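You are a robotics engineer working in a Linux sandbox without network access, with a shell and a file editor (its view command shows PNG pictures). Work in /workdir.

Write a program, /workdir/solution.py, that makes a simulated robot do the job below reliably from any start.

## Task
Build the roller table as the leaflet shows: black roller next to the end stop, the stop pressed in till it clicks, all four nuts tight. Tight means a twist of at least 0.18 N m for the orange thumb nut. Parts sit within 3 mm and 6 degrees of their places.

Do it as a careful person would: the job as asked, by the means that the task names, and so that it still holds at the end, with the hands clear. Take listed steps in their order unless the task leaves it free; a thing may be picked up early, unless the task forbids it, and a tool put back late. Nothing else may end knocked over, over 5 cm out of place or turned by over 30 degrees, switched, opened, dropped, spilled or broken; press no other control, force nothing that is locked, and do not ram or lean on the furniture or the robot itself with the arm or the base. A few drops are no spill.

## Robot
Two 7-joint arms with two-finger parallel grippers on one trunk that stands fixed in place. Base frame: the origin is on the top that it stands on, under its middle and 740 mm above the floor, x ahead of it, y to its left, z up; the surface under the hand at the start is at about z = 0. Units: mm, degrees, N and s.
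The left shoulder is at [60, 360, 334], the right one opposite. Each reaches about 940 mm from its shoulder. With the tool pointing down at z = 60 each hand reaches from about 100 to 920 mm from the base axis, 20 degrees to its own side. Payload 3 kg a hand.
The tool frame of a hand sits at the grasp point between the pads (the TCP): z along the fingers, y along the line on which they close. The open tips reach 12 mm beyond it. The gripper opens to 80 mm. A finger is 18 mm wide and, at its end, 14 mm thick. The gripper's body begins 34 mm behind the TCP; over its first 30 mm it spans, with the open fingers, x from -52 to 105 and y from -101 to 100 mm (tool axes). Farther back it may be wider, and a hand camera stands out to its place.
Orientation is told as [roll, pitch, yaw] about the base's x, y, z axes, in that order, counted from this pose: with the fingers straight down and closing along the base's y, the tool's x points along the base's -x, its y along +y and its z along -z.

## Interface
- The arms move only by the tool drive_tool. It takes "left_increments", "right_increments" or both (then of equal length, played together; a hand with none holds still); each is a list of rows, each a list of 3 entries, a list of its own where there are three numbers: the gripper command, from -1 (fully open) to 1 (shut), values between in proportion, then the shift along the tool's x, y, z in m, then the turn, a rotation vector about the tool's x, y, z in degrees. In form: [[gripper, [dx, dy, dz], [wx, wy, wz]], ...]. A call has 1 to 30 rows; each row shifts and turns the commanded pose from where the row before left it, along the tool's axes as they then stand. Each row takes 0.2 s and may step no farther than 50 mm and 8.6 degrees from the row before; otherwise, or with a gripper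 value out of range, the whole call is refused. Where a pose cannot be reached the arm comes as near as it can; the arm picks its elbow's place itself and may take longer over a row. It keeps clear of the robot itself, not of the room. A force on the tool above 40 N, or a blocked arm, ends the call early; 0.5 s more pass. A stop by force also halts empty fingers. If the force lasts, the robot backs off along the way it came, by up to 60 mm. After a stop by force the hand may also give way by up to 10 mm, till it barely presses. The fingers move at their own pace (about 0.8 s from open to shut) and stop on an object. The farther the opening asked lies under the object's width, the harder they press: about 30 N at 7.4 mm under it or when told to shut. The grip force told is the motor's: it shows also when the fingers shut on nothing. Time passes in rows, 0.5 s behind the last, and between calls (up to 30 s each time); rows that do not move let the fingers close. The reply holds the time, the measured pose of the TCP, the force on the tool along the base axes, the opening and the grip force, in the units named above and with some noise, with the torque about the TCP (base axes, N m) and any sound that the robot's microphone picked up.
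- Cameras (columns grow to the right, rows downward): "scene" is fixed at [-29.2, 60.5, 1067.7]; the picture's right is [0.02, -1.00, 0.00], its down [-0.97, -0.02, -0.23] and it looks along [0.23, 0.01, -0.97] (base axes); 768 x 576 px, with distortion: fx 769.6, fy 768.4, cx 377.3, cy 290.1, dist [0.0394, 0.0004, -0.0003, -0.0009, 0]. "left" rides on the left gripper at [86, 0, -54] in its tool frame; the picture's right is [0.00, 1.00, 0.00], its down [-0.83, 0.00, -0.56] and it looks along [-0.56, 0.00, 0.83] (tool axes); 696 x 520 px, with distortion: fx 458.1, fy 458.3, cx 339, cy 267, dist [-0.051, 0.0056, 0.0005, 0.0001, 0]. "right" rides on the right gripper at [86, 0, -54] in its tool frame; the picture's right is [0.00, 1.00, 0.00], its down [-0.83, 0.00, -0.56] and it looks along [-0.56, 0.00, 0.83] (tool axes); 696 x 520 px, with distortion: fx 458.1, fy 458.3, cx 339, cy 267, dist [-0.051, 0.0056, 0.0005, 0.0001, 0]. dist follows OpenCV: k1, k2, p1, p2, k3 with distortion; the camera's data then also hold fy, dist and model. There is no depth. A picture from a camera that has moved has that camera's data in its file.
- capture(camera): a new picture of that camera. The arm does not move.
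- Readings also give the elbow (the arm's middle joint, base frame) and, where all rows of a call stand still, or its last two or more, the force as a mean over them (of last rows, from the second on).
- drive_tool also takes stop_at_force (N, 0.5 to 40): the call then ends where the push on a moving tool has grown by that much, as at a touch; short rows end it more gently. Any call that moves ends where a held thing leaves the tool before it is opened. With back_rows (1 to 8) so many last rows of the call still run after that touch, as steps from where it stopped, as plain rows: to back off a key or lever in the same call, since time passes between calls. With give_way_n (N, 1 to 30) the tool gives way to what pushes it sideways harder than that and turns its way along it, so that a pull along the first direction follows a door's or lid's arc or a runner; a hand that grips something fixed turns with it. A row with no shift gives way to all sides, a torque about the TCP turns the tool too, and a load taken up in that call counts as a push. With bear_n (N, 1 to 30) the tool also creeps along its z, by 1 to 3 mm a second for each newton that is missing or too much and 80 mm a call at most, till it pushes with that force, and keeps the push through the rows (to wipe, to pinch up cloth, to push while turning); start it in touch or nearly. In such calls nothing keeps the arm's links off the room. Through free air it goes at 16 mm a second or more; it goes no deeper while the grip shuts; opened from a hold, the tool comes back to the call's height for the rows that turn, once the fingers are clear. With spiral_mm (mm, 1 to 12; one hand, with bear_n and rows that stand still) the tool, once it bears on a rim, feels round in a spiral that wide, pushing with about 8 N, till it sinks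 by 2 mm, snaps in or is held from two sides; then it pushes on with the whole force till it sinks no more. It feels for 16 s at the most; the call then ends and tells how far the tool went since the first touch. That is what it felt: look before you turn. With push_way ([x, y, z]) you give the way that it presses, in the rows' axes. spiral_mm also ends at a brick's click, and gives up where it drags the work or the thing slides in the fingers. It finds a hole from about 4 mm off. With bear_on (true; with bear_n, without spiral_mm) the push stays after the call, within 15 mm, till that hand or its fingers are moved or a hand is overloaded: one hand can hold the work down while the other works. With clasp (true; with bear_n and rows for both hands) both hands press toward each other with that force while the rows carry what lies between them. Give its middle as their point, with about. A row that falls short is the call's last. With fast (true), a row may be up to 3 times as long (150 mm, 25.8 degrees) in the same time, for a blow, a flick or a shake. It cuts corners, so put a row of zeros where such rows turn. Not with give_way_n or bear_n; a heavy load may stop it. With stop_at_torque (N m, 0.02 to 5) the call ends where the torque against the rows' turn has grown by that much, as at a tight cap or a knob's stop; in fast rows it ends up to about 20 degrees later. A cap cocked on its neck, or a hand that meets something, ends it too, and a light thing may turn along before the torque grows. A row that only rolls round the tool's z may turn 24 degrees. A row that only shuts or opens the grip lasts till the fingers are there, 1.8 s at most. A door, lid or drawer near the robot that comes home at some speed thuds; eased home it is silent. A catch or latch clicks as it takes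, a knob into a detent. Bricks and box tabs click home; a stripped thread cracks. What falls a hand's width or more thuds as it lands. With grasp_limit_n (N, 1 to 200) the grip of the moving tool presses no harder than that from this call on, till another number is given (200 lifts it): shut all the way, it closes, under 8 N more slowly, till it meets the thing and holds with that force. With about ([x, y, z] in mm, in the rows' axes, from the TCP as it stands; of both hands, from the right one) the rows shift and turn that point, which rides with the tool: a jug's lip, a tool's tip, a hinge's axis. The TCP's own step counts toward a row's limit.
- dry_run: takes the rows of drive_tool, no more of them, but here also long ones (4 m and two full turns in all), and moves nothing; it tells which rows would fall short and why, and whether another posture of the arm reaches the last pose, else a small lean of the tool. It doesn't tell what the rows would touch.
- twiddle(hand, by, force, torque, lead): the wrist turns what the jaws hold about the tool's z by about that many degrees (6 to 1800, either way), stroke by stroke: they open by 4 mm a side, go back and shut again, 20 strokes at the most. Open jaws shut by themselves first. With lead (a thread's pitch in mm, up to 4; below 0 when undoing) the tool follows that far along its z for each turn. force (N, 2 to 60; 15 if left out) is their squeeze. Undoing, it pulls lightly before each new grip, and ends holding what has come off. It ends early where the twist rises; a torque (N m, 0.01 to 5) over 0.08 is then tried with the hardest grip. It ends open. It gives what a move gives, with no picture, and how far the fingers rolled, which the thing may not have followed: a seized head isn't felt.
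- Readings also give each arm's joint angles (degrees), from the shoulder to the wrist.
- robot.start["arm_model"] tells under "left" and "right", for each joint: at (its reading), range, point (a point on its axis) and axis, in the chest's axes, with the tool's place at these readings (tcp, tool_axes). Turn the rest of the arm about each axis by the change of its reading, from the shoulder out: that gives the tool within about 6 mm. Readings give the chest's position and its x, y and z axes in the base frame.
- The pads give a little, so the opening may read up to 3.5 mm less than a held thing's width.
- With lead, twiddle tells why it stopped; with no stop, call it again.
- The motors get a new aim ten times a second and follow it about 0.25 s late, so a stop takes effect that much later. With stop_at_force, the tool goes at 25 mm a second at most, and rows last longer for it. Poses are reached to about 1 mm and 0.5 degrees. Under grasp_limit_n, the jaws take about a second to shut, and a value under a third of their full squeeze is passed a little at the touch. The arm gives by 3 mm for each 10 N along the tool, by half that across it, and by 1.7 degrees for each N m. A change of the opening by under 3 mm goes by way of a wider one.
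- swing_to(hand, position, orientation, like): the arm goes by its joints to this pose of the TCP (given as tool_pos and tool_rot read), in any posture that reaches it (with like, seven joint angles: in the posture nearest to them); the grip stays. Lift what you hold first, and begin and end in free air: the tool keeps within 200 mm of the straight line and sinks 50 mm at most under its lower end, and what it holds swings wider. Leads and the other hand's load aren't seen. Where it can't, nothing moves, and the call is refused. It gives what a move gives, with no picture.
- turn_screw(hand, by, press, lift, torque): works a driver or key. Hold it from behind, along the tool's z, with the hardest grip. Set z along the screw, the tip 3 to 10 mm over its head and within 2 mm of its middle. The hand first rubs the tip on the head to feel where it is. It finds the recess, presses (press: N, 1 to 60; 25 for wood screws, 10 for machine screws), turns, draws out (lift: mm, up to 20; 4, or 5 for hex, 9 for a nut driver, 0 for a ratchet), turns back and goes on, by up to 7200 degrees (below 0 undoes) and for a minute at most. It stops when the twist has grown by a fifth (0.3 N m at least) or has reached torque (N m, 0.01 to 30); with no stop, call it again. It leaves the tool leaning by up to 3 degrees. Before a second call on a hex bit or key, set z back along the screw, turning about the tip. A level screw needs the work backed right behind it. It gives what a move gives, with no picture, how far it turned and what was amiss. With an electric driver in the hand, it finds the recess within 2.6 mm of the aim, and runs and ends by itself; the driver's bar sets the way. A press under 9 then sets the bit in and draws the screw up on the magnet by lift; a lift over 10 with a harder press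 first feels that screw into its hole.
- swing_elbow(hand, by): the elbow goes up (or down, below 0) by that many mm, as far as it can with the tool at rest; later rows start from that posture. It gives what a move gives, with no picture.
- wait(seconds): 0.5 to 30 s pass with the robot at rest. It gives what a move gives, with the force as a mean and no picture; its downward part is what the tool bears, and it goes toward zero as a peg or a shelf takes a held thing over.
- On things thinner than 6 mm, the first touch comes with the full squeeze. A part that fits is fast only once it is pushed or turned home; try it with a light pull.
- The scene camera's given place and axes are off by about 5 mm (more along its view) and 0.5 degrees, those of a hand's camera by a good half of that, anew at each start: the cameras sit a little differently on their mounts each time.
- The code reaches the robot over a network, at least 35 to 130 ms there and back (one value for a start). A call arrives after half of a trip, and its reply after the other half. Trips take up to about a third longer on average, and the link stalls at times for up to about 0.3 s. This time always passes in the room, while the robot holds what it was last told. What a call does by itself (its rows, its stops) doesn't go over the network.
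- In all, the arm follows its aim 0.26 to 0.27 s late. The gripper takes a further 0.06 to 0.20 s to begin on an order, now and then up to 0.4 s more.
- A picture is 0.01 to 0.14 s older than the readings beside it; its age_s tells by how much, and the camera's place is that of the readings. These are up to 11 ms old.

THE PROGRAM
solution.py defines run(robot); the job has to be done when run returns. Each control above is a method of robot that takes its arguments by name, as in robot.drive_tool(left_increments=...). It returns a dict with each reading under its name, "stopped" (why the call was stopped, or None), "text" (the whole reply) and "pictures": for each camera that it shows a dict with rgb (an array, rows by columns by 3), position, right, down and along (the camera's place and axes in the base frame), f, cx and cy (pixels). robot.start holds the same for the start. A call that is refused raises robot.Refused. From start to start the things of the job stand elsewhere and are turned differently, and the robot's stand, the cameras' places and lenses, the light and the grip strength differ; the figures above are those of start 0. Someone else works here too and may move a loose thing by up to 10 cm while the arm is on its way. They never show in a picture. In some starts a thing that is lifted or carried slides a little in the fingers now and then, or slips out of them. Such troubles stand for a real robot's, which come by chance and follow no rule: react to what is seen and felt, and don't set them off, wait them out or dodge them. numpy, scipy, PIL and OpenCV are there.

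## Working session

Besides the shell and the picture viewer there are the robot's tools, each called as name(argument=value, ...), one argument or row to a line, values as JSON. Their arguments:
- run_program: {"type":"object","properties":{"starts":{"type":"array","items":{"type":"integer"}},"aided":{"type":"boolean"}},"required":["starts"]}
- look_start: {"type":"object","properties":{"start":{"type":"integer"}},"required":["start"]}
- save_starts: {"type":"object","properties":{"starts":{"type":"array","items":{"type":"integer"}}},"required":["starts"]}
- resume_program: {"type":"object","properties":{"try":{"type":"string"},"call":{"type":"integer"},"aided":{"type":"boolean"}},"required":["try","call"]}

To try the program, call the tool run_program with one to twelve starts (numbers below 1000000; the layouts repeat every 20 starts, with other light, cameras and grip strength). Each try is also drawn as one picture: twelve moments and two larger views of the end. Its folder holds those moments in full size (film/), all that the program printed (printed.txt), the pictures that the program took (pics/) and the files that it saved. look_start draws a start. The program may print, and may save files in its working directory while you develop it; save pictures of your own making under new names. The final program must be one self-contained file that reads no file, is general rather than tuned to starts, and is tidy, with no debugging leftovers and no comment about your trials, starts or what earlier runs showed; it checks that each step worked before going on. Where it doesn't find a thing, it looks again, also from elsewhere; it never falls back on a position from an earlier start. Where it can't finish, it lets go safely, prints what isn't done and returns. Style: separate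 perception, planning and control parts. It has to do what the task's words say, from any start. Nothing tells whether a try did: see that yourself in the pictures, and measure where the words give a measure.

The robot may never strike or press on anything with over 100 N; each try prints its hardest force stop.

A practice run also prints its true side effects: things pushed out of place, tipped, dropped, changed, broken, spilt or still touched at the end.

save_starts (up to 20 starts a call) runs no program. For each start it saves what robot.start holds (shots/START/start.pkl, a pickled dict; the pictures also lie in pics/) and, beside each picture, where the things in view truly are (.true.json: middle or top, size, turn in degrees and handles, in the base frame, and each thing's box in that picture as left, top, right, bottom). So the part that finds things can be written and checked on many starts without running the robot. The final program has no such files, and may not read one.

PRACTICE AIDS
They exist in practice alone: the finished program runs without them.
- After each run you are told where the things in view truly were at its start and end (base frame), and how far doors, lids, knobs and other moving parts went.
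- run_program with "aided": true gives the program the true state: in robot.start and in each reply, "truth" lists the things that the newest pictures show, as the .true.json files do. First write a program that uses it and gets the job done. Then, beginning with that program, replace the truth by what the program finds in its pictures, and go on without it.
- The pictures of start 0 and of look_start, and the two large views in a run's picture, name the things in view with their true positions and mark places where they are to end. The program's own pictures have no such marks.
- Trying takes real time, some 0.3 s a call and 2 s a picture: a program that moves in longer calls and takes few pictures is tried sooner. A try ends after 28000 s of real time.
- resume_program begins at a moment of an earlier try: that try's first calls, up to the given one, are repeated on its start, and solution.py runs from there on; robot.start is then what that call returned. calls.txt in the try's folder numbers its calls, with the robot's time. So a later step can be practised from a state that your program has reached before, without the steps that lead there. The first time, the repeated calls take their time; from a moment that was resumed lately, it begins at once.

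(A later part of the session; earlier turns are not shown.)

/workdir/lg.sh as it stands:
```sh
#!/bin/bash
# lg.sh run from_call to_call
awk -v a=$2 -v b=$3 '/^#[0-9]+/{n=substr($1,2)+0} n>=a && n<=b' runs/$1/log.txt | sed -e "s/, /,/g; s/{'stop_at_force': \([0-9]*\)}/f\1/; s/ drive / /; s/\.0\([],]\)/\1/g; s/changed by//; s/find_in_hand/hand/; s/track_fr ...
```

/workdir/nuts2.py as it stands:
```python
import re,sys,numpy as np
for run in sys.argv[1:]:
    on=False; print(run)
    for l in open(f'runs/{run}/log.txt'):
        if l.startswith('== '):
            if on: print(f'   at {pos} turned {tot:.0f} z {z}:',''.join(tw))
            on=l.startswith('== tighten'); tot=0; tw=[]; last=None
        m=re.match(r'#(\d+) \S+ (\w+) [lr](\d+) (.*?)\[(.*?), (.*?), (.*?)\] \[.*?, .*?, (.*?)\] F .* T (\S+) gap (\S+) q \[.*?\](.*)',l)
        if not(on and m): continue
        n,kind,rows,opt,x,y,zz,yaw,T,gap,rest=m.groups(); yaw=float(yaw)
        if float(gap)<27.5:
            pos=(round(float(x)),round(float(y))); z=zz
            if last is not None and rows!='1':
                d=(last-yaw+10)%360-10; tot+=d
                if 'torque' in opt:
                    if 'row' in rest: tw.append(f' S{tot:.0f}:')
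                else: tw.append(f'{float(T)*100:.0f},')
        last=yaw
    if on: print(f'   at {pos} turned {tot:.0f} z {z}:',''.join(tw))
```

run_program(
  starts=[75,76,77,78,79,80,81,82,83,84,85,86],
)

```text
start 75: the program ran to its end; ended at 1081 s after 526 calls; force stops 0; side effects: none; picture: runs/039_start75/film.png
truly, at the start (base frame, mm): roller table frame middle [256.0, 130.0, 36.0], turned -88.0 degrees; silver roller middle [269.0, 361.0, 21.0], turned -96.0 degrees; silver roller middle [230.0, -76.0, 21.0], turned -90.0 degrees; black brake roller middle [230.0, -136.0, 21.0], turned -90.0 degrees; purple guide rail middle [345.0, 449.0, 14.0], turned -96.0 degrees; purple guide rail middle [329.0, -176.0, 14.0], turned -90.0 degrees; orange thumb nut middle [205.0, -231.0, 16.0], turned -90.0 degrees; orange thumb nut middle [205.0, -286.0, 16.0], turned -90.0 degrees; orange thumb nut middle [261.0, -231.0, 16.0], turned -90.0 degrees; orange thumb nut middle [261.0, -286.0, 16.0], turned -90.0 degrees; pink end stop middle [233.0, -182.0, 33.0], turned -90.0 degrees; leaflet middle [551.0, 137.0, 133.0], turned -101.0 degrees; left parts board of the roller table middle [280.0, 456.0, 8.0], turned -96.0 degrees
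truly, at the end (base frame, mm): roller table frame middle [255.0, 127.0, 36.0], turned -88.0 degrees; silver roller middle [252.0, 241.0, 41.0], turned -88.0 degrees; silver roller middle [252.0, 201.0, 41.0], turned -88.0 degrees; silver roller middle [254.0, 161.0, 41.0], turned -88.0 degrees; silver roller middle [256.0, 122.0, 41.0], turned -88.0 degrees; silver roller middle [256.0, 82.0, 41.0], turned -88.0 degrees; black brake roller middle [258.0, 42.0, 41.0], turned -88.0 degrees; purple guide rail middle [299.0, 144.0, 56.0], turned -88.0 degrees; purple guide rail middle [211.0, 139.0, 56.0], turned -88.0 degrees; orange thumb nut middle [296.0, 223.0, 69.0], turned -110.0 degrees; orange thumb nut middle [213.0, 60.0, 69.0], turned -106.0 degrees; orange thumb nut middle [301.0, 63.0, 69.0], turned -121.0 degrees; orange thumb nut middle [208.0, 220.0, 69.0], turned -117.0 degrees; pink end stop middle [259.0, 0.0, 55.0], turned -88.0 degrees; left parts board of the roller table middle [280.0, 456.0, 8.0], turned -96.0 degrees; green cloth middle [458.0, -706.0, 15.0]
The roller table is built.

start 76: the program ran to its end; ended at 1046 s after 483 calls; force stops 0; side effects: none; picture: runs/039_start76/film.png
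truly, at the start (base frame, mm): roller table frame middle [297.0, 127.0, 36.0], turned -97.0 degrees; silver roller middle [249.0, 546.0, 21.0], turned -87.0 degrees; silver roller middle [252.0, 482.0, 21.0], turned -87.0 degrees; silver roller middle [255.0, 418.0, 21.0], turned -87.0 degrees; silver roller middle [259.0, 354.0, 21.0], turned -87.0 degrees; silver roller middle [230.0, -76.0, 21.0], turned -90.0 degrees; black brake roller middle [230.0, -136.0, 21.0], turned -90.0 degrees; purple guide rail middle [320.0, 453.0, 14.0], turned -87.0 degrees; purple guide rail middle [329.0, -176.0, 14.0], turned -90.0 degrees; orange thumb nut middle [205.0, -231.0, 16.0], turned -90.0 degrees; orange thumb nut middle [205.0, -286.0, 16.0], turned -90.0 degrees; orange thumb nut middle [261.0, -231.0, 16.0], turned -90.0 degrees; orange thumb nut middle [261.0, -286.0, 16.0], turned -90.0 degrees; pink end stop middle [233.0, -182.0, 33.0], turned -90.0 degrees; leaflet middle [546.0, 113.0, 133.0], turned -96.0 degrees; right parts board of the roller table middle [263.0, -176.0, 8.0], turned -90.0 degrees
truly, at the end (base frame, mm): roller table frame middle [296.0, 127.0, 36.0], turned -97.0 degrees; silver roller middle [311.0, 240.0, 41.0], turned -97.0 degrees; silver roller middle [304.0, 200.0, 41.0], turned -97.0 degrees; silver roller middle [300.0, 160.0, 41.0], turned -97.0 degrees; silver roller middle [296.0, 121.0, 41.0], turned -97.0 degrees; silver roller middle [290.0, 81.0, 41.0], turned -97.0 degrees; black brake roller middle [285.0, 41.0, 41.0], turned -97.0 degrees; purple guide rail middle [254.0, 146.0, 56.0], turned -97.0 degrees; purple guide rail middle [341.0, 136.0, 56.0], turned -97.0 degrees; orange thumb nut middle [351.0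, 214.0, 69.0], turned -127.0 degrees; orange thumb nut middle [264.0, 225.0, 69.0], turned -130.0 degrees; orange thumb nut middle [331.0, 56.0, 69.0], turned -141.0 degrees; orange thumb nut middle [244.0, 67.0, 69.0], turned -127.0 degrees; pink end stop middle [280.0, 0.0, 55.0], turned -97.0 degrees; left parts board of the roller table middle [254.0, 449.0, 8.0], turned -87.0 degrees; green cloth middle [458.0, -706.0, 15.0]
The roller table is built.

start 77: the program ran to its end; ended at 1203 s after 566 calls; force stops 1, the hardest at 40 N; side effects: none; picture: runs/039_start77/film.png
truly, at the start (base frame, mm): roller table frame middle [273.0, 133.0, 36.0], turned -99.0 degrees; silver roller middle [276.0, 544.0, 21.0], turned -91.0 degrees; silver roller middle [276.0, 480.0, 21.0], turned -91.0 degrees; silver roller middle [275.0, 416.0, 21.0], turned -91.0 degrees; silver roller middle [274.0, 352.0, 21.0], turned -91.0 degrees; silver roller middle [230.0, -76.0, 21.0], turned -90.0 degrees; black brake roller middle [230.0, -136.0, 21.0], turned -90.0 degrees; purple guide rail middle [341.0, 447.0, 14.0], turned -91.0 degrees; purple guide rail middle [329.0, -176.0, 14.0], turned -90.0 degrees; orange thumb nut middle [205.0, -231.0, 16.0], turned -90.0 degrees; orange thumb nut middle [261.0, -231.0, 16.0], turned -90.0 degrees; pink end stop middle [233.0, -182.0, 33.0], turned -90.0 degrees; leaflet middle [552.0, 133.0, 133.0], turned -98.0 degrees; right parts board of the roller table middle [263.0, -176.0, 8.0], turned -90.0 degrees
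truly, at the end (base frame, mm): roller table frame middle [273.0, 129.0, 36.0], turned -99.0 degrees; silver roller middle [290.0, 242.0, 41.0], turned -99.0 degrees; silver roller middle [284.0, 202.0, 41.0], turned -99.0 degrees; silver roller middle [278.0, 163.0, 41.0], turned -99.0 degrees; silver roller middle [272.0, 123.0, 41.0], turned -99.0 degrees; silver roller middle [266.0, 84.0, 41.0], turned -99.0 degrees; black brake roller middle [259.0, 44.0, 41.0], turned -99.0 degrees; purple guide rail middle [232.0, 149.0, 56.0], turned -99.0 degrees; purple guide rail middle [318.0, 137.0, 56.0], turned -99.0 degrees; orange thumb nut middle [331.0, 215.0, 69.0], turned -125.0 degrees; orange thumb nut middle [219.0, 71.0, 69.0], turned -112.0 degrees; orange thumb nut middle [306.0, 57.0, 69.0], turned -119.0 degrees; orange thumb nut middle [244.0, 229.0, 69.0], turned -113.0 degrees; pink end stop middle [253.0, 3.0, 55.0], turned -99.0 degrees; left parts board of the roller table middle [274.0, 450.0, 8.0], turned -91.0 degrees; green cloth middle [458.0, -706.0, 15.0]
black roller: the right hand was stopped on its way
silver roller: the silver roller slipped out of the fingers
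nut: the nut does not show in its place
The roller table is built.

start 78: the program ran to its end; ended at 1202 s after 562 calls; force stops 0; side effects: none; picture: runs/039_start78/film.png
truly, at the start (base frame, mm): roller table frame middle [275.0, 140.0, 36.0], turned -91.0 degrees; silver roller middle [273.0, 555.0, 21.0], turned -87.0 degrees; silver roller middle [276.0, 492.0, 21.0], turned -87.0 degrees; silver roller middle [280.0, 428.0, 21.0], turned -87.0 degrees; silver roller middle [284.0, 364.0, 21.0], turned -87.0 degrees; silver roller middle [237.0, -76.0, 21.0], turned -91.0 degrees; black brake roller middle [236.0, -136.0, 21.0], turned -91.0 degrees; purple guide rail middle [344.0, 463.0, 14.0], turned -87.0 degrees; purple guide rail middle [334.0, -177.0, 14.0], turned -91.0 degrees; orange thumb nut middle [210.0, -230.0, 16.0], turned -91.0 degrees; orange thumb nut middle [209.0, -285.0, 16.0], turned -91.0 degrees; orange thumb nut middle [265.0, -231.0, 16.0], turned -91.0 degrees; orange thumb nut middle [265.0, -286.0, 16.0], turned -91.0 degrees; pink end stop middle [238.0, -182.0, 33.0], turned -91.0 degrees; leaflet middle [551.0, 85.0, 133.0], turned -103.0 degrees; left parts board of the roller table middle [278.0, 460.0, 8.0], turned -87.0 degrees
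truly, at the end (base frame, mm): roller table frame middle [276.0, 132.0, 36.0], turned -91.0 degrees; silver roller middle [279.0, 247.0, 41.0], turned -91.0 degrees; silver roller middle [278.0, 206.0, 41.0], turned -91.0 degrees; silver roller middle [277.0, 167.0, 41.0], turned -91.0 degrees; silver roller middle [276.0, 127.0, 41.0], turned -91.0 degrees; silver roller middle [274.0, 87.0, 41.0], turned -91.0 degrees; black brake roller middle [274.0, 47.0, 41.0], turned -91.0 degrees; purple guide rail middle [320.0, 146.0, 56.0], turned -91.0 degrees; purple guide rail middle [232.0, 148.0, 56.0], turned -92.0 degrees; orange thumb nut middle [322.0, 226.0, 69.0], turned -119.0 degrees; orange thumb nut middle [231.0, 67.0, 69.0], turned -106.0 degrees; orange thumb nut middle [319.0, 66.0, 69.0], turned -128.0 degrees; pink end stop middle [273.0, 5.0, 55.0], turned -91.0 degrees; left parts board of the roller table middle [278.0, 460.0, 8.0], turned -87.0 degrees; green cloth middle [458.0, -706.0, 15.0]; blue cloth middle [241.0, -758.0, 18.0]
rail: the rail slipped out of the fingers
rail: the rail slipped out of the fingers
The roller table is built.

start 79: the program ran to its end; ended at 1059 s after 504 calls; force stops 0; side effects: none; picture: runs/039_start79/film.png
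truly, at the start (base frame, mm): roller table frame middle [291.0, 139.0, 36.0], turned -81.0 degrees; silver roller middle [282.0, 549.0, 21.0], turned -91.0 degrees; silver roller middle [281.0, 485.0, 21.0], turned -91.0 degrees; silver roller middle [280.0, 421.0, 21.0], turned -91.0 degrees; silver roller middle [278.0, 357.0, 21.0], turned -91.0 degrees; silver roller middle [230.0, -76.0, 21.0], turned -90.0 degrees; black brake roller middle [230.0, -136.0, 21.0], turned -90.0 degrees; purple guide rail middle [346.0, 452.0, 14.0], turned -91.0 degrees; purple guide rail middle [329.0, -176.0, 14.0], turned -90.0 degrees; orange thumb nut middle [205.0, -231.0, 16.0], turned -90.0 degrees; orange thumb nut middle [205.0, -286.0, 16.0], turned -90.0 degrees; orange thumb nut middle [261.0, -231.0, 16.0], turned -90.0 degrees; orange thumb nut middle [261.0, -286.0, 16.0], turned -90.0 degrees; pink end stop middle [233.0, -182.0, 33.0], turned -90.0 degrees; leaflet middle [515.0, 36.0, 133.0], turned -85.0 degrees
truly, at the end (base frame, mm): roller table frame middle [291.0, 136.0, 36.0], turned -81.0 degrees; silver roller middle [274.0, 249.0, 41.0], turned -81.0 degrees; silver roller middle [279.0, 208.0, 41.0], turned -81.0 degrees; silver roller middle [287.0, 169.0, 41.0], turned -81.0 degrees; silver roller middle [291.0, 130.0, 41.0], turned -81.0 degrees; silver roller middle [299.0, 90.0, 41.0], turned -81.0 degrees; black brake roller middle [304.0, 51.0, 41.0], turned -81.0 degrees; purple guide rail middle [333.0, 156.0, 56.0], turned -81.0 degrees; purple guide rail middle [246.0, 142.0, 56.0], turned -81.0 degrees; orange thumb nut middle [320.0, 235.0, 69.0], turned -120.0 degrees; orange thumb nut middle [233.0, 222.0, 69.0], turned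 -123.0 degrees; orange thumb nut middle [345.0, 77.0, 69.0], turned -119.0 degrees; orange thumb nut middle [258.0, 64.0, 69.0], turned -118.0 degrees; pink end stop middle [311.0, 9.0, 55.0], turned -81.0 degrees; left parts board of the roller table middle [280.0, 449.0, 8.0], turned -91.0 degrees; green cloth middle [458.0, -706.0, 15.0]
The roller table is built.

start 80: the program ran to its end; ended at 1135 s after 547 calls; force stops 0; side effects: none; picture: runs/039_start80/film.png
truly, at the start (base frame, mm): roller table frame middle [297.0, 126.0, 36.0], turned -90.0 degrees; silver roller middle [271.0, 537.0, 21.0], turned -90.0 degrees; silver roller middle [270.0, 473.0, 21.0], turned -90.0 degrees; silver roller middle [270.0, 409.0, 21.0], turned -90.0 degrees; silver roller middle [270.0, 345.0, 21.0], turned -90.0 degrees; silver roller middle [232.0, -79.0, 21.0], turned -90.0 degrees; black brake roller middle [232.0, -139.0, 21.0], turned -90.0 degrees; purple guide rail middle [336.0, 441.0, 14.0], turned -90.0 degrees; purple guide rail middle [330.0, -180.0, 14.0], turned -90.0 degrees; orange thumb nut middle [206.0, -234.0, 16.0], turned -90.0 degrees; orange thumb nut middle [206.0, -289.0, 16.0], turned -90.0 degrees; orange thumb nut middle [262.0, -234.0, 16.0], turned -90.0 degrees; orange thumb nut middle [262.0, -289.0, 16.0], turned -90.0 degrees; pink end stop middle [234.0, -185.0, 33.0], turned -90.0 degrees; leaflet middle [513.0, 252.0, 133.0], turned -93.0 degrees; right parts board of the roller table middle [264.0, -179.0, 8.0], turned -90.0 degrees
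truly, at the end (base frame, mm): roller table frame middle [297.0, 121.0, 36.0], turned -90.0 degrees; silver roller middle [297.0, 235.0, 41.0], turned -90.0 degrees; silver roller middle [297.0, 195.0, 41.0], turned -90.0 degrees; silver roller middle [296.0, 155.0, 41.0], turned -90.0 degrees; silver roller middle [297.0, 115.0, 41.0], turned -90.0 degrees; silver roller middle [297.0, 75.0, 41.0], turned -90.0 degrees; black brake roller middle [296.0, 35.0, 41.0], turned -90.0 degrees; purple guide rail middle [340.0, 135.0, 56.0], turned -90.0 degrees; purple guide rail middle [253.0, 135.0, 56.0], turned -90.0 degrees; orange thumb nut middle [341.0, 215.0, 69.0], turned -130.0 degrees; orange thumb nut middle [253.0, 215.0, 69.0], turned -130.0 degrees; orange thumb nut middle [341.0, 55.0, 69.0], turned -117.0 degrees; orange thumb nut middle [253.0, 55.0, 69.0], turned -137.0 degrees; pink end stop middle [296.0, -7.0, 55.0], turned -90.0 degrees; left parts board of the roller table middle [271.0, 441.0, 8.0], turned -90.0 degrees; green cloth middle [458.0, -706.0, 15.0]
nut: the nut does not go in
The roller table is built.

start 81: the program ran to its end; ended at 1041 s after 489 calls; force stops 0; side effects: none; picture: runs/039_start81/film.png
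truly, at the start (base frame, mm): roller table frame middle [283.0, 136.0, 36.0], turned -91.0 degrees; silver roller middle [289.0, 537.0, 21.0], turned -89.0 degrees; silver roller middle [290.0, 473.0, 21.0], turned -89.0 degrees; silver roller middle [292.0, 409.0, 21.0], turned -89.0 degrees; silver roller middle [293.0, 345.0, 21.0], turned -89.0 degrees; silver roller middle [230.0, -76.0, 21.0], turned -90.0 degrees; black brake roller middle [230.0, -136.0, 21.0], turned -90.0 degrees; purple guide rail middle [357.0, 442.0, 14.0], turned -89.0 degrees; purple guide rail middle [329.0, -176.0, 14.0], turned -90.0 degrees; orange thumb nut middle [205.0, -231.0, 16.0], turned -90.0 degrees; orange thumb nut middle [205.0, -286.0, 16.0], turned -90.0 degrees; orange thumb nut middle [261.0, -231.0, 16.0], turned -90.0 degrees; orange thumb nut middle [261.0, -286.0, 16.0], turned -90.0 degrees; pink end stop middle [233.0, -182.0, 33.0], turned -90.0 degrees; leaflet middle [544.0, 137.0, 133.0], turned -90.0 degrees
truly, at the end (base frame, mm): roller table frame middle [283.0, 134.0, 36.0], turned -91.0 degrees; silver roller middle [284.0, 248.0, 41.0], turned -91.0 degrees; silver roller middle [283.0, 208.0, 41.0], turned -91.0 degrees; silver roller middle [283.0, 168.0, 41.0], turned -91.0 degrees; silver roller middle [283.0, 128.0, 41.0], turned -91.0 degrees; silver roller middle [281.0, 88.0, 41.0], turned -91.0 degrees; black brake roller middle [281.0, 48.0, 41.0], turned -91.0 degrees; purple guide rail middle [328.0, 146.0, 56.0], turned -91.0 degrees; purple guide rail middle [239.0, 148.0, 56.0], turned -91.0 degrees; orange thumb nut middle [329.0, 227.0, 69.0], turned -125.0 degrees; orange thumb nut middle [241.0, 229.0, 69.0], turned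 -131.0 degrees; orange thumb nut middle [325.0, 67.0, 69.0], turned -123.0 degrees; orange thumb nut middle [237.0, 69.0, 69.0], turned -111.0 degrees; pink end stop middle [280.0, 6.0, 55.0], turned -91.0 degrees; left parts board of the roller table middle [291.0, 441.0, 8.0], turned -89.0 degrees; green cloth middle [458.0, -706.0, 15.0]
The roller table is built.

start 82: the program ran to its end; ended at 1411 s after 688 calls; force stops 0; side effects: none; picture: runs/039_start82/film.png
truly, at the start (base frame, mm): roller table frame middle [251.0, 135.0, 36.0], turned -83.0 degrees; silver roller middle [257.0, 548.0, 21.0], turned -90.0 degrees; silver roller middle [256.0, 484.0, 21.0], turned -90.0 degrees; silver roller middle [256.0, 420.0, 21.0], turned -90.0 degrees; silver roller middle [256.0, 356.0, 21.0], turned -90.0 degrees; silver roller middle [230.0, -76.0, 21.0], turned -90.0 degrees; black brake roller middle [230.0, -136.0, 21.0], turned -90.0 degrees; purple guide rail middle [322.0, 451.0, 14.0], turned -90.0 degrees; purple guide rail middle [329.0, -176.0, 14.0], turned -90.0 degrees; orange thumb nut middle [205.0, -231.0, 16.0], turned -90.0 degrees; orange thumb nut middle [205.0, -286.0, 16.0], turned -90.0 degrees; orange thumb nut middle [261.0, -231.0, 16.0], turned -90.0 degrees; orange thumb nut middle [261.0, -286.0, 16.0], turned -90.0 degrees; pink end stop middle [233.0, -182.0, 33.0], turned -90.0 degrees; leaflet middle [535.0, 199.0, 133.0], turned -79.0 degrees; right parts board of the roller table middle [263.0, -176.0, 8.0], turned -90.0 degrees
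truly, at the end (base frame, mm): roller table frame middle [250.0, 128.0, 36.0], turned -83.0 degrees; silver roller middle [235.0, 241.0, 41.0], turned -83.0 degrees; silver roller middle [241.0, 201.0, 41.0], turned -83.0 degrees; silver roller middle [245.0, 162.0, 41.0], turned -83.0 degrees; silver roller middle [250.0, 122.0, 41.0], turned -83.0 degrees; silver roller middle [255.0, 82.0, 41.0], turned -83.0 degrees; black brake roller middle [261.0, 43.0, 41.0], turned -83.0 degrees; purple guide rail middle [291.0, 147.0, 56.0], turned -83.0 degrees; purple guide rail middle [204.0, 137.0, 56.0], turned -83.0 degrees; orange thumb nut middle [282.0, 226.0, 69.0], turned -114.0 degrees; orange thumb nut middle [215.0, 57.0, 69.0], turned -131.0 degrees; orange thumb nut middle [302.0, 68.0, 69.0], turned -115.0 degrees; orange thumb nut middle [195.0, 215.0, 69.0], turned -123.0 degrees; pink end stop middle [266.0, 1.0, 55.0], turned 97.0 degrees; left parts board of the roller table middle [256.0, 453.0, 8.0], turned -90.0 degrees; green cloth middle [458.0, -706.0, 15.0]
end stop: the end stop slipped out of the fingers
end stop: the end stop slipped out of the fingers
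end stop: the end stop does not click this way up
The roller table is built.

start 83: the program ran to its end; ended at 1061 s after 546 calls; force stops 0; side effects: none; picture: runs/039_start83/film.png
truly, at the start (base frame, mm): roller table frame middle [256.0, 143.0, 36.0], turned -85.0 degrees; silver roller middle [251.0, 552.0, 21.0], turned -88.0 degrees; silver roller middle [254.0, 488.0, 21.0], turned -88.0 degrees; silver roller middle [257.0, 424.0, 21.0], turned -88.0 degrees; silver roller middle [260.0, 360.0, 21.0], turned -88.0 degrees; silver roller middle [230.0, -76.0, 21.0], turned -90.0 degrees; black brake roller middle [230.0, -136.0, 21.0], turned -90.0 degrees; purple guide rail middle [321.0, 458.0, 14.0], turned -88.0 degrees; purple guide rail middle [329.0, -176.0, 14.0], turned -90.0 degrees; orange thumb nut middle [205.0, -231.0, 16.0], turned -90.0 degrees; orange thumb nut middle [205.0, -286.0, 16.0], turned -90.0 degrees; orange thumb nut middle [261.0, -231.0, 16.0], turned -90.0 degrees; orange thumb nut middle [261.0, -286.0, 16.0], turned -90.0 degrees; pink end stop middle [233.0, -182.0, 33.0], turned -90.0 degrees; leaflet middle [498.0, 226.0, 133.0], turned -96.0 degrees; right parts board of the roller table middle [263.0, -176.0, 8.0], turned -90.0 degrees
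truly, at the end (base frame, mm): roller table frame middle [255.0, 136.0, 36.0], turned -86.0 degrees; silver roller middle [246.0, 250.0, 41.0], turned -86.0 degrees; silver roller middle [250.0, 210.0, 41.0], turned 94.0 degrees; silver roller middle [252.0, 170.0, 41.0], turned -86.0 degrees; silver roller middle [254.0, 130.0, 41.0], turned -86.0 degrees; silver roller middle [257.0, 90.0, 41.0], turned -86.0 degrees; black brake roller middle [261.0, 51.0, 41.0], turned -86.0 degrees; purple guide rail middle [298.0, 154.0, 56.0], turned -86.0 degrees; purple guide rail middle [210.0, 146.0, 56.0], turned -86.0 degrees; orange thumb nut middle [292.0, 233.0, 69.0], turned -118.0 degrees; orange thumb nut middle [215.0, 67.0, 69.0], turned -120.0 degrees; orange thumb nut middle [303.0, 73.0, 69.0], turned -118.0 degrees; orange thumb nut middle [204.0, 227.0, 69.0], turned -120.0 degrees; pink end stop middle [264.0, 8.0, 55.0], turned -86.0 degrees; left parts board of the roller table middle [256.0, 454.0, 8.0], turned -88.0 degrees; green cloth middle [458.0, -706.0, 15.0]
The roller table is built.

start 84: the program ran to its end; ended at 1024 s after 501 calls; force stops 0; side effects: none; picture: runs/039_start84/film.png
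truly, at the start (base frame, mm): roller table frame middle [265.0, 123.0, 36.0], turned -93.0 degrees; silver roller middle [288.0, 544.0, 21.0], turned -100.0 degrees; silver roller middle [278.0, 481.0, 21.0], turned -100.0 degrees; silver roller middle [267.0, 418.0, 21.0], turned -100.0 degrees; silver roller middle [256.0, 355.0, 21.0], turned -100.0 degrees; silver roller middle [246.0, -76.0, 21.0], turned -92.0 degrees; black brake roller middle [244.0, -136.0, 21.0], turned -92.0 degrees; purple guide rail middle [337.0, 438.0, 14.0], turned -100.0 degrees; purple guide rail middle [341.0, -180.0, 14.0], turned -92.0 degrees; orange thumb nut middle [216.0, -230.0, 16.0], turned -92.0 degrees; orange thumb nut middle [214.0, -285.0, 16.0], turned -92.0 degrees; orange thumb nut middle [272.0, -232.0, 16.0], turned -92.0 degrees; orange thumb nut middle [270.0, -287.0, 16.0], turned -92.0 degrees; pink end stop middle [245.0, -182.0, 33.0], turned -92.0 degrees; leaflet middle [505.0, 78.0, 133.0], turned -92.0 degrees; right parts board of the roller table middle [276.0, -178.0, 8.0], turned -92.0 degrees
truly, at the end (base frame, mm): roller table frame middle [265.0, 121.0, 36.0], turned -93.0 degrees; silver roller middle [271.0, 234.0, 41.0], turned -92.0 degrees; silver roller middle [269.0, 194.0, 41.0], turned -93.0 degrees; silver roller middle [267.0, 154.0, 41.0], turned 88.0 degrees; silver roller middle [265.0, 114.0, 41.0], turned -92.0 degrees; silver roller middle [263.0, 75.0, 41.0], turned -92.0 degrees; black brake roller middle [262.0, 35.0, 41.0], turned -93.0 degrees; purple guide rail middle [309.0, 132.0, 56.0], turned -93.0 degrees; purple guide rail middle [222.0, 137.0, 56.0], turned -92.0 degrees; orange thumb nut middle [313.0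, 213.0, 69.0], turned -129.0 degrees; orange thumb nut middle [218.0, 57.0, 69.0], turned -32.0 degrees; orange thumb nut middle [306.0, 53.0, 69.0], turned -129.0 degrees; orange thumb nut middle [225.0, 217.0, 69.0], turned -126.0 degrees; pink end stop middle [259.0, -7.0, 55.0], turned -92.0 degrees; left parts board of the roller table middle [272.0, 450.0, 8.0], turned -100.0 degrees; green cloth middle [458.0, -706.0, 15.0]
The roller table is built.

start 85: the program ran to its end; ended at 1085 s after 539 calls; force stops 0; side effects: none; picture: runs/039_start85/film.png
truly, at the start (base frame, mm): roller table frame middle [265.0, 136.0, 36.0], turned -86.0 degrees; silver roller middle [288.0, 538.0, 21.0], turned -93.0 degrees; silver roller middle [285.0, 474.0, 21.0], turned -93.0 degrees; silver roller middle [282.0, 410.0, 21.0], turned -93.0 degrees; silver roller middle [279.0, 346.0, 21.0], turned -93.0 degrees; silver roller middle [238.0, -76.0, 21.0], turned -88.0 degrees; black brake roller middle [240.0, -136.0, 21.0], turned -88.0 degrees; purple guide rail middle [350.0, 439.0, 14.0], turned -93.0 degrees; purple guide rail middle [341.0, -172.0, 14.0], turned -88.0 degrees; orange thumb nut middle [219.0, -232.0, 16.0], turned -88.0 degrees; orange thumb nut middle [222.0, -287.0, 16.0], turned -88.0 degrees; orange thumb nut middle [275.0, -229.0, 16.0], turned -88.0 degrees; orange thumb nut middle [278.0, -284.0, 16.0], turned -88.0 degrees; pink end stop middle [245.0, -182.0, 33.0], turned -88.0 degrees; leaflet middle [522.0, 118.0, 133.0], turned -94.0 degrees; left parts board of the roller table middle [284.0, 442.0, 8.0], turned -93.0 degrees
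truly, at the end (base frame, mm): roller table frame middle [265.0, 133.0, 36.0], turned -86.0 degrees; silver roller middle [258.0, 247.0, 41.0], turned -86.0 degrees; silver roller middle [260.0, 207.0, 41.0], turned -86.0 degrees; silver roller middle [263.0, 167.0, 41.0], turned -86.0 degrees; silver roller middle [265.0, 127.0, 41.0], turned -86.0 degrees; silver roller middle [268.0, 87.0, 41.0], turned -86.0 degrees; black brake roller middle [271.0, 47.0, 41.0], turned -86.0 degrees; purple guide rail middle [308.0, 151.0, 56.0], turned -86.0 degrees; purple guide rail middle [220.0, 143.0, 56.0], turned -86.0 degrees; orange thumb nut middle [303.0, 230.0, 69.0], turned -114.0 degrees; orange thumb nut middle [225.0, 64.0, 69.0], turned -119.0 degrees; orange thumb nut middle [313.0, 70.0, 69.0], turned -110.0 degrees; orange thumb nut middle [215.0, 224.0, 69.0], turned -114.0 degrees; pink end stop middle [274.0, 5.0, 55.0], turned -86.0 degrees; left parts board of the roller table middle [283.0, 442.0, 8.0], turned -93.0 degrees; green cloth middle [458.0, -706.0, 15.0]
The roller table is built.

start 86: the program ran to its end; ended at 1126 s after 576 calls; force stops 0; side effects: none; picture: runs/039_start86/film.png
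truly, at the start (base frame, mm): roller table frame middle [310.0, 143.0, 36.0], turned -94.0 degrees; silver roller middle [283.0, 543.0, 21.0], turned -88.0 degrees; silver roller middle [286.0, 479.0, 21.0], turned -88.0 degrees; silver roller middle [289.0, 415.0, 21.0], turned -88.0 degrees; silver roller middle [292.0, 351.0, 21.0], turned -88.0 degrees; silver roller middle [230.0, -76.0, 21.0], turned -90.0 degrees; black brake roller middle [230.0, -136.0, 21.0], turned -90.0 degrees; purple guide rail middle [353.0, 450.0, 14.0], turned -88.0 degrees; purple guide rail middle [329.0, -176.0, 14.0], turned -90.0 degrees; orange thumb nut middle [205.0, -231.0, 16.0], turned -90.0 degrees; orange thumb nut middle [205.0, -286.0, 16.0], turned -90.0 degrees; orange thumb nut middle [261.0, -231.0, 16.0], turned -90.0 degrees; orange thumb nut middle [261.0, -286.0, 16.0], turned -90.0 degrees; pink end stop middle [233.0, -182.0, 33.0], turned -90.0 degrees; leaflet middle [502.0, 85.0, 133.0], turned -89.0 degrees; right parts board of the roller table middle [263.0, -176.0, 8.0], turned -90.0 degrees
truly, at the end (base frame, mm): roller table frame middle [310.0, 142.0, 36.0], turned -95.0 degrees; silver roller middle [319.0, 256.0, 41.0], turned -94.0 degrees; silver roller middle [316.0, 216.0, 41.0], turned -95.0 degrees; silver roller middle [313.0, 176.0, 41.0], turned -95.0 degrees; silver roller middle [310.0, 136.0, 41.0], turned -95.0 degrees; silver roller middle [307.0, 97.0, 41.0], turned -95.0 degrees; black brake roller middle [304.0, 56.0, 41.0], turned -94.0 degrees; purple guide rail middle [355.0, 153.0, 56.0], turned -94.0 degrees; purple guide rail middle [268.0, 160.0, 56.0], turned -95.0 degrees; orange thumb nut middle [361.0,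 232.0, 69.0], turned -138.0 degrees; orange thumb nut middle [274.0, 239.0, 69.0], turned -107.0 degrees; orange thumb nut middle [349.0, 73.0, 69.0], turned -126.0 degrees; orange thumb nut middle [261.0, 80.0, 69.0], turned -172.0 degrees; pink end stop middle [300.0, 15.0, 55.0], turned -95.0 degrees; left parts board of the roller table middle [288.0, 445.0, 8.0], turned -87.0 degrees; green cloth middle [458.0, -706.0, 15.0]
black roller: no black roller can be reached
rail: the rail is no longer where it was
nut: the right hand has no clear way
The roller table is built.
```

View /workdir/runs/039_start78/film.png

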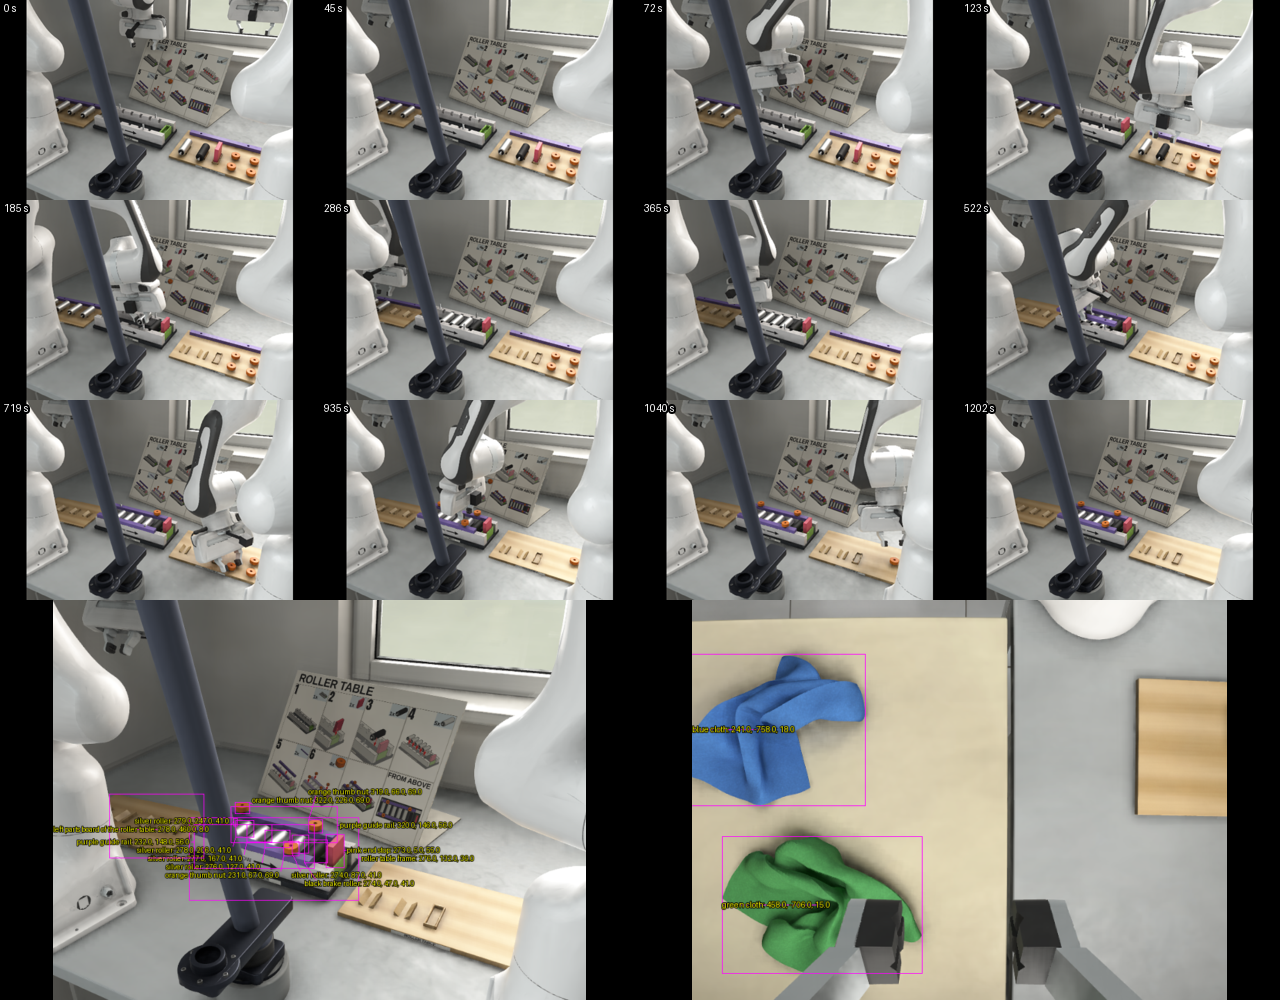

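```bash
cd /workdir; python sm2.py 039_start77 039_start80 039_start86 | grep '!\|###' | cut -c1-260; python nuts2.py 039_start78 | cut -c1-120
```

```text
##### 039_start77
54 black R t-10 x9 l16 !60 right hand was stopped on its way
133 silver L t25 x19 l0 !141 silver roller slipped out of fingers
478 nut R t30 x2 l0 R t0 x0 l0 hand(-0.1,-0.0,0.0,1|0.6) fr(1.1,0.3,-0.1|0.92,12) h5.9 T !510 nut does not show in its place
513 tighten  straddle right 306.0 !566 The roller table is built.
##### 039_start80
178 nut R t25 x2 l0 R t0 x0 l0 hand(0.0,-0.2,-0.0,2|0.51) h3.8 F h7.2 h4.1 F h8.2 h3.7 F h7.3 !223 nut does not go in
500 tighten  straddle right 306.0 !547 The roller table is built.
##### 039_start86
46 black !46 no black roller can be reached
152 rail R t10 x-3 l0 !156 rail is no longer where it was
297 tighten  !298 right hand has no clear way
518 tighten  straddle right 300.0 !576 The roller table is built.
039_start78
   at (319, 66) turned 2108 z 76.0:  S2068:9,8,13,12,1,2,11,10,15,21,34,26,24,43,
   at (323, 227) turned 2103 z 77.3:  S2070:13,6,-7,3,13,11,20,28,27,31,40,
   at (231, 67) turned 2097 z 76.6:  S2071:11,12,18,19,23,23,24,36,40,
   at (234, 228) turned 2100 z 76.0:  S2071:4,18,14,19,3,23,24,35,30,48,
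```

```bash
cd /workdir && ./lg.sh 039_start77 55 61 200; echo; ./lg.sh 039_start80 186 222 150 | grep -v "dry\|refit"; echo; ./lg.sh 039_start86 45 52 230; echo; ./lg.sh 039_start86 297 300 170
```

```text
#55 dry every row is in reach
   plan (0,'right',4.2,[230,-136,21],[9.2,0,8.9],[0,-10,0],[100,0,41],16,(25,-4.5),[-0,-10,-180]) 88
#56 121.5 r28  [229.4,-135.2,78.3] [0.2,-9.7,-179.8] F [0,-0.1,-0.3] T 0.0 gap 41.6 q [26,171,-153]  
#57 look
   fit refit black [0.86,-0.19,-0,0,-0,0.01] 0.94 140
#58 125.1 r14 f6 [221.8,-136.3,29.4] [-0.2,-10.1,-179.8] F [0.2,-1.3,0.1] T 0.0 gap 41.6 q [26,170,-155]  
#59 126.6 r1  [221.8,-136.3,29.4] [-0.2,-10.1,-179.8] F [-0.7,-0.5,0.8] T -0.02 gap 25.6 q [26,170,-155]  
#60 127.5 r4  [222.2,-136.3,29.8] [-0.2,-10.1,-179.8] F [0.5,0,0.2] T 0.02 gap 24.0 q [26,170,-155] row 2: the force on the tool passed its limit at 40 N (the readings are from after 
black: the right hand was stopped on its way
== recover
== put_down
#61 129.4 r6  [222.1,-136.1,53.5] [-0.2,-10.1,-179.8] F [0.3,-0.2,0.1] T 0.03 gap 24.0 q [28,171,-155]  

#186 379.5 r6  [334.4,-176.7,50.6] [0,25,29.6] F [0.3,0.2,-0.1] T -0.02 gap 24.1 q [-14,151,-3]  
#187 380.5 r2  [332.2,-178.9,50.7] [0,25,29.5] F [0.6,0.2,0.6] T 0.0 gap 24.1 q [-14,151,-3]  
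#188 look
   fit hand nut [0.13,-0.03,0,0,0.47,0] 0.52 68
#189 382.0 r2  [331.7,-177.3,32.9] [-0.1,24.5,29.5] F [0.7,-0.3,0] T 0.01 gap 24.1 q [-13,151,-4]  
#190 384.0 r13 f3 [330.2,-179.4,25.7] [-0.1,24.5,29.5] F [-0.9,0.3,0.1] T 0.04 gap 24.0 q [-12,151,-4] row 7: touch 
#191 384.9 r1  [330.2,-179.4,25.6] [-0.1,24.5,29.5] F [-0.6,0.4,-0.5] T 0.03 gap 41.9 q [-12,151,-4]  
#192 387.1 r8  [339.2,-173.1,64.5] [-0.1,24.5,29.5] F [0.5,-0.6,0.2] T 0.0 gap 41.9 q [-14,150,-1]  
   plan (0,'right',1.1,[329,-180,18],[0,0,4.5],[0,0,0],[80,44,72],0,(25.5,-7.5),[-0,-0,-135]) 14
#194 395.2 r29  [329.5,-180.2,71.8] [-0.2,-0.2,-135.7] F [0.4,-0.3,0.3] T -0.01 gap 41.9 q [9,169,-190]  
#195 look
#196 398.7 r14 f6 [329.5,-179.7,21.2] [-0.2,-0.2,-135.7] F [-1,0.2,-0.1] T -0.02 gap 41.9 q [0,166,-187]  
#197 400.1 r1  [329.5,-179.7,21.1] [-0.2,-0.2,-135.7] F [0.1,0.4,-0.7] T 0.02 gap 24.9 q [0,166,-187]  
#198 401.5 r4  [329.8,-181.2,33.7] [-0.2,-0.2,-135.7] F [-1.4,0.4,-0.2] T 0.0 gap 24.9 q [1,167,-188]  
== insert
#199 405.0 r14  [339.6,65.8,93.9] [-0.1,-0.1,-135.1] F [0.2,0.8,0.1] T -0.03 gap 24.9 q [14,135,-162]  
#200 look
   fit hand nut [0.01,-0.21,-0,-0,1.58,0] 0.51 79
   fit frame [-0.31,0.86,-0,0,0,-0.08] 0.73 93
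#201 406.7 r3  [341.3,66.8,89.1] [-0.1,-1.9,-135.2] F [0.2,-0.3,-0.4] T 0.01 gap 24.9 q [14,134,-162]  
#202 407.7 r2  [341.6,67,87] [-0.1,-1.9,-135.2] F [0.2,-0.6,-0.3] T 0.03 gap 24.9 q [14,134,-162]  
#203 410.1 r19 f3 [339.9,66.1,78.9] [-0.1,-1.9,-135.2] F [0,0.2,0.4] T 0.0 gap 24.9 q [13,134,-161] row 9: touch 
   height 3.82
#204 413.7 r15 {'bear_n': 4} [340.1,65,79.2] [-0.4,-1.5,125] F [2.3,-0.5,4.9] T 0.02 gap 24.9 q [-1,136,-72]  
#205 416.4 r11 f7 [339.5,64.6,82.3] [-0.4,-1.5,125] F [-0.7,0.5,-0.1] T -0.04 gap 24.9 q [-1,136,-72]  
   held False
   height 7.22
#206 417.8 r4  [339.5,64.5,93.7] [-0.4,-1.5,125] F [1,-0.4,-0.8] T -0.01 gap 24.9 q [-1,136,-72]  
#207 421.9 r17  [341.4,65.8,93.3] [0.1,-1.8,-135.4] F [0.5,0.9,-0.7] T 0.0 gap 24.9 q [16,134,-161]  
#208 look
   fit hand nut [0.21,-0.12,0,-0,-1.9,0] 0.5 77
   fit frame [0,0.15,0,0,-0,-0.11] 0.74 85
#209 423.5 r3  [341.8,66.1,89.3] [-0.3,1.5,-135.4] F [0.4,0.2,-0.2] T -0.01 gap 24.9 q [15,136,-159]  
#210 424.5 r2  [341.7,66.2,87.3] [-0.3,1.5,-135.4] F [0.5,-0.1,-0.2] T 0.0 gap 24.9 q [15,136,-159]  
#211 427.1 r19 f3 [341.8,66.4,79.2] [0,1.9,-134.9] F [-0.3,0.3,1.5] T 0.01 gap 24.9 q [14,136,-158] row 10: touch 
   height 4.07
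#212 430.8 r15 {'bear_n': 4} [342.2,65.7,78.8] [0.1,1.8,124.7] F [1,0.5,4.6] T 0.02 gap 24.9 q [-3,134,-67]  
#213 433.5 r11 f7 [341.8,65.4,83.3] [0.2,1.7,124.7] F [-0.1,-0.4,0.6] T 0.02 gap 24.9 q [-3,134,-67]  
   held False
   height 8.17
#214 434.7 r3  [342.4,65.4,92.3] [0.2,1.8,124.7] F [0,0.4,0.8] T 0.01 gap 24.9 q [-3,135,-66]  
#215 438.8 r17  [339.9,67,93.2] [0.3,1.7,-135.3] F [0.2,-0.9,-0.4] T -0.01 gap 24.9 q [16,136,-158]  
#216 look
   fit hand nut [0.09,-0.12,-0,-0,2.2,-0] 0.55 79
   fit frame [-0.06,-0.19,-0,0,0,0.12] 0.72 87
#217 440.5 r3  [340.8,67.4,89.1] [0.2,-2.6,-134.8] F [0,-0.7,-0.6] T 0.01 gap 24.9 q [17,133,-161]  
#218 441.4 r2  [341.2,66.2,88.3] [0.2,-2.6,-134.8] F [-1.2,-0.5,-0.5] T 0.0 gap 24.9 q [17,133,-161]  
#219 444.0 r19 f3 [341.3,66.7,78.8] [-0.3,-2.4,-135.3] F [-0.6,-1,0.7] T -0.02 gap 24.9 q [17,133,-160] row 10: touch 
   height 3.73
#220 451.9 r5 {'bear_n': 4,'spiral_mm': 3.5} [340.5,70.4,78.8] [0.3,-2.6,-134.3] F [-0.1,0.4,1.1] T -0.01 gap 24.9 q [17,132,-160] row 5: it sank and 
   height 3.73
#221 455.5 r15 {'bear_n': 4} [341.8,69.4,79.2] [0.2,-2.6,125.5] F [2.2,-1,5.2] T 0.04 gap 24.9 q [4,135,-72]  
#222 458.2 r11 f7 [341.1,69.5,82.4] [0.3,-2.6,125.7] F [0.7,0.6,-0.6] T 0.01 gap 24.9 q [4,135,-72]  
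   held False
   height 7.33

#45 98.5 r8  [314.9,13.8,111.3] [0,29.8,-4.6] F [-0.3,-0.4,-0.2] T 0.05 gap 21.6 q [21,134,36]  
#46 look
   fit frame [-0.12,0.32,0,0,-0,-0.01] 0.95 177
   fit shows end stop [-0.07,-0.15,-0,0,-0,-0] 0.96 52
== build_in black
   plan None 0
== relay
black: no black roller can be reached
== recover
#47 104.2 r10  [348.8,-18.3,340.5] [0.3,33.8,0.1] F [0.1,0.8,0.6] T 0.01 gap 79.7 q [18,119,34]  
#48 look
   fit frame [-0.09,-0.36,0,0,-0,0.15] 0.85 531
   fit refit rail [-0.02,0.03,-0,-0,-0,0.03] 0.96 154
   fit refit nut [0.04,0.31,-0,0,0,0] 0.99 96
   fit refit nut [0.24,0.14,-0,0,0,0] 0.99 96
   fit refit nut [0.13,-0.19,-0,0,-0,0] 1.0 97
   fit refit nut [0.15,0.13,-0,0,0,0] 0.97 96
   fit refit silver [0.12,0.21,-0,0,-0,0.12] 0.93 155
   fit refit black [0.09,0.64,-0,0,-0,-0.09] 0.91 155
   scene fra:311,157,0/-94 lea:407,82,0/-89 rai:329,-176,14/90 nut:205,-286,18/1 nut:205,-231,18/45 nut:261,-286,18/90 nut:261,-231,18/74 sil:230,-76,21/0 rai:354,450,14/92 sil:283,544,21/2 sil:286,480,21/2 sil:289,416,21/3 sil:29
== build_in black
#49 dry every row is in reach
   plan (0,'right',4.1,[230,-135,21],[9.2,0,8.9],[0,-10,0],[100,0,41],16,(25,-4.5),[-0,-10,-180]) 36
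#50 112.8 r28  [229.9,-137.4,78] [0.2,-10.3,179.9] F [-0.1,0,-0.6] T -0.02 gap 41.5 q [21,171,-152]  
#51 look
   fit refit black [0.06,-0.5,-0,0,-0,-0.01] 0.98 140
#52 116.2 r13 f6 [220.1,-136.2,30.8] [0.1,-9.9,179.9] F [-0.1,0,-0.2] T 0.02 gap 41.5 q [23,170,-157]  

#297 look
   fit frame [-0.39,0.08,-0,-0,0,-0.22] 0.85 62
   fit shows nut [0.63,-0.18,-0,-0,0,0] 0.84 95
== tighten nut
#298 619.0 r6  [358.5,233.5,182.7] [-0.1,-1.1,-46.7] F [-0.6,-0.6,-0.6] T -0.04 gap 32.4 q [-30,99,99]  
nut: the right hand has no clear way
== recover
#299 622.2 r12  [349.7,130.5,340.7] [-0.4,34.1,-0.1] F [-0.1,0.2,-1] T 0.0 gap 80.0 q [-20,95,42]  
#300 look
   fit frame [0.57,-0.28,-0,0,-0,0.12] 1.0 96
   fit shows nut [-0.05,0.31,-0,-0,0,0] 0.94 93
   scene fra:311,156,0/-94 lea:407,82,0/-89 nut:205,-286,18/1 nut:261,-286,18/90 [[-1.52,-0.94,-6.78,0,0.24,-0.17],[-2.34,3.49,2.53,-0.22,0.1,-0.28]]
== tighten nut
```

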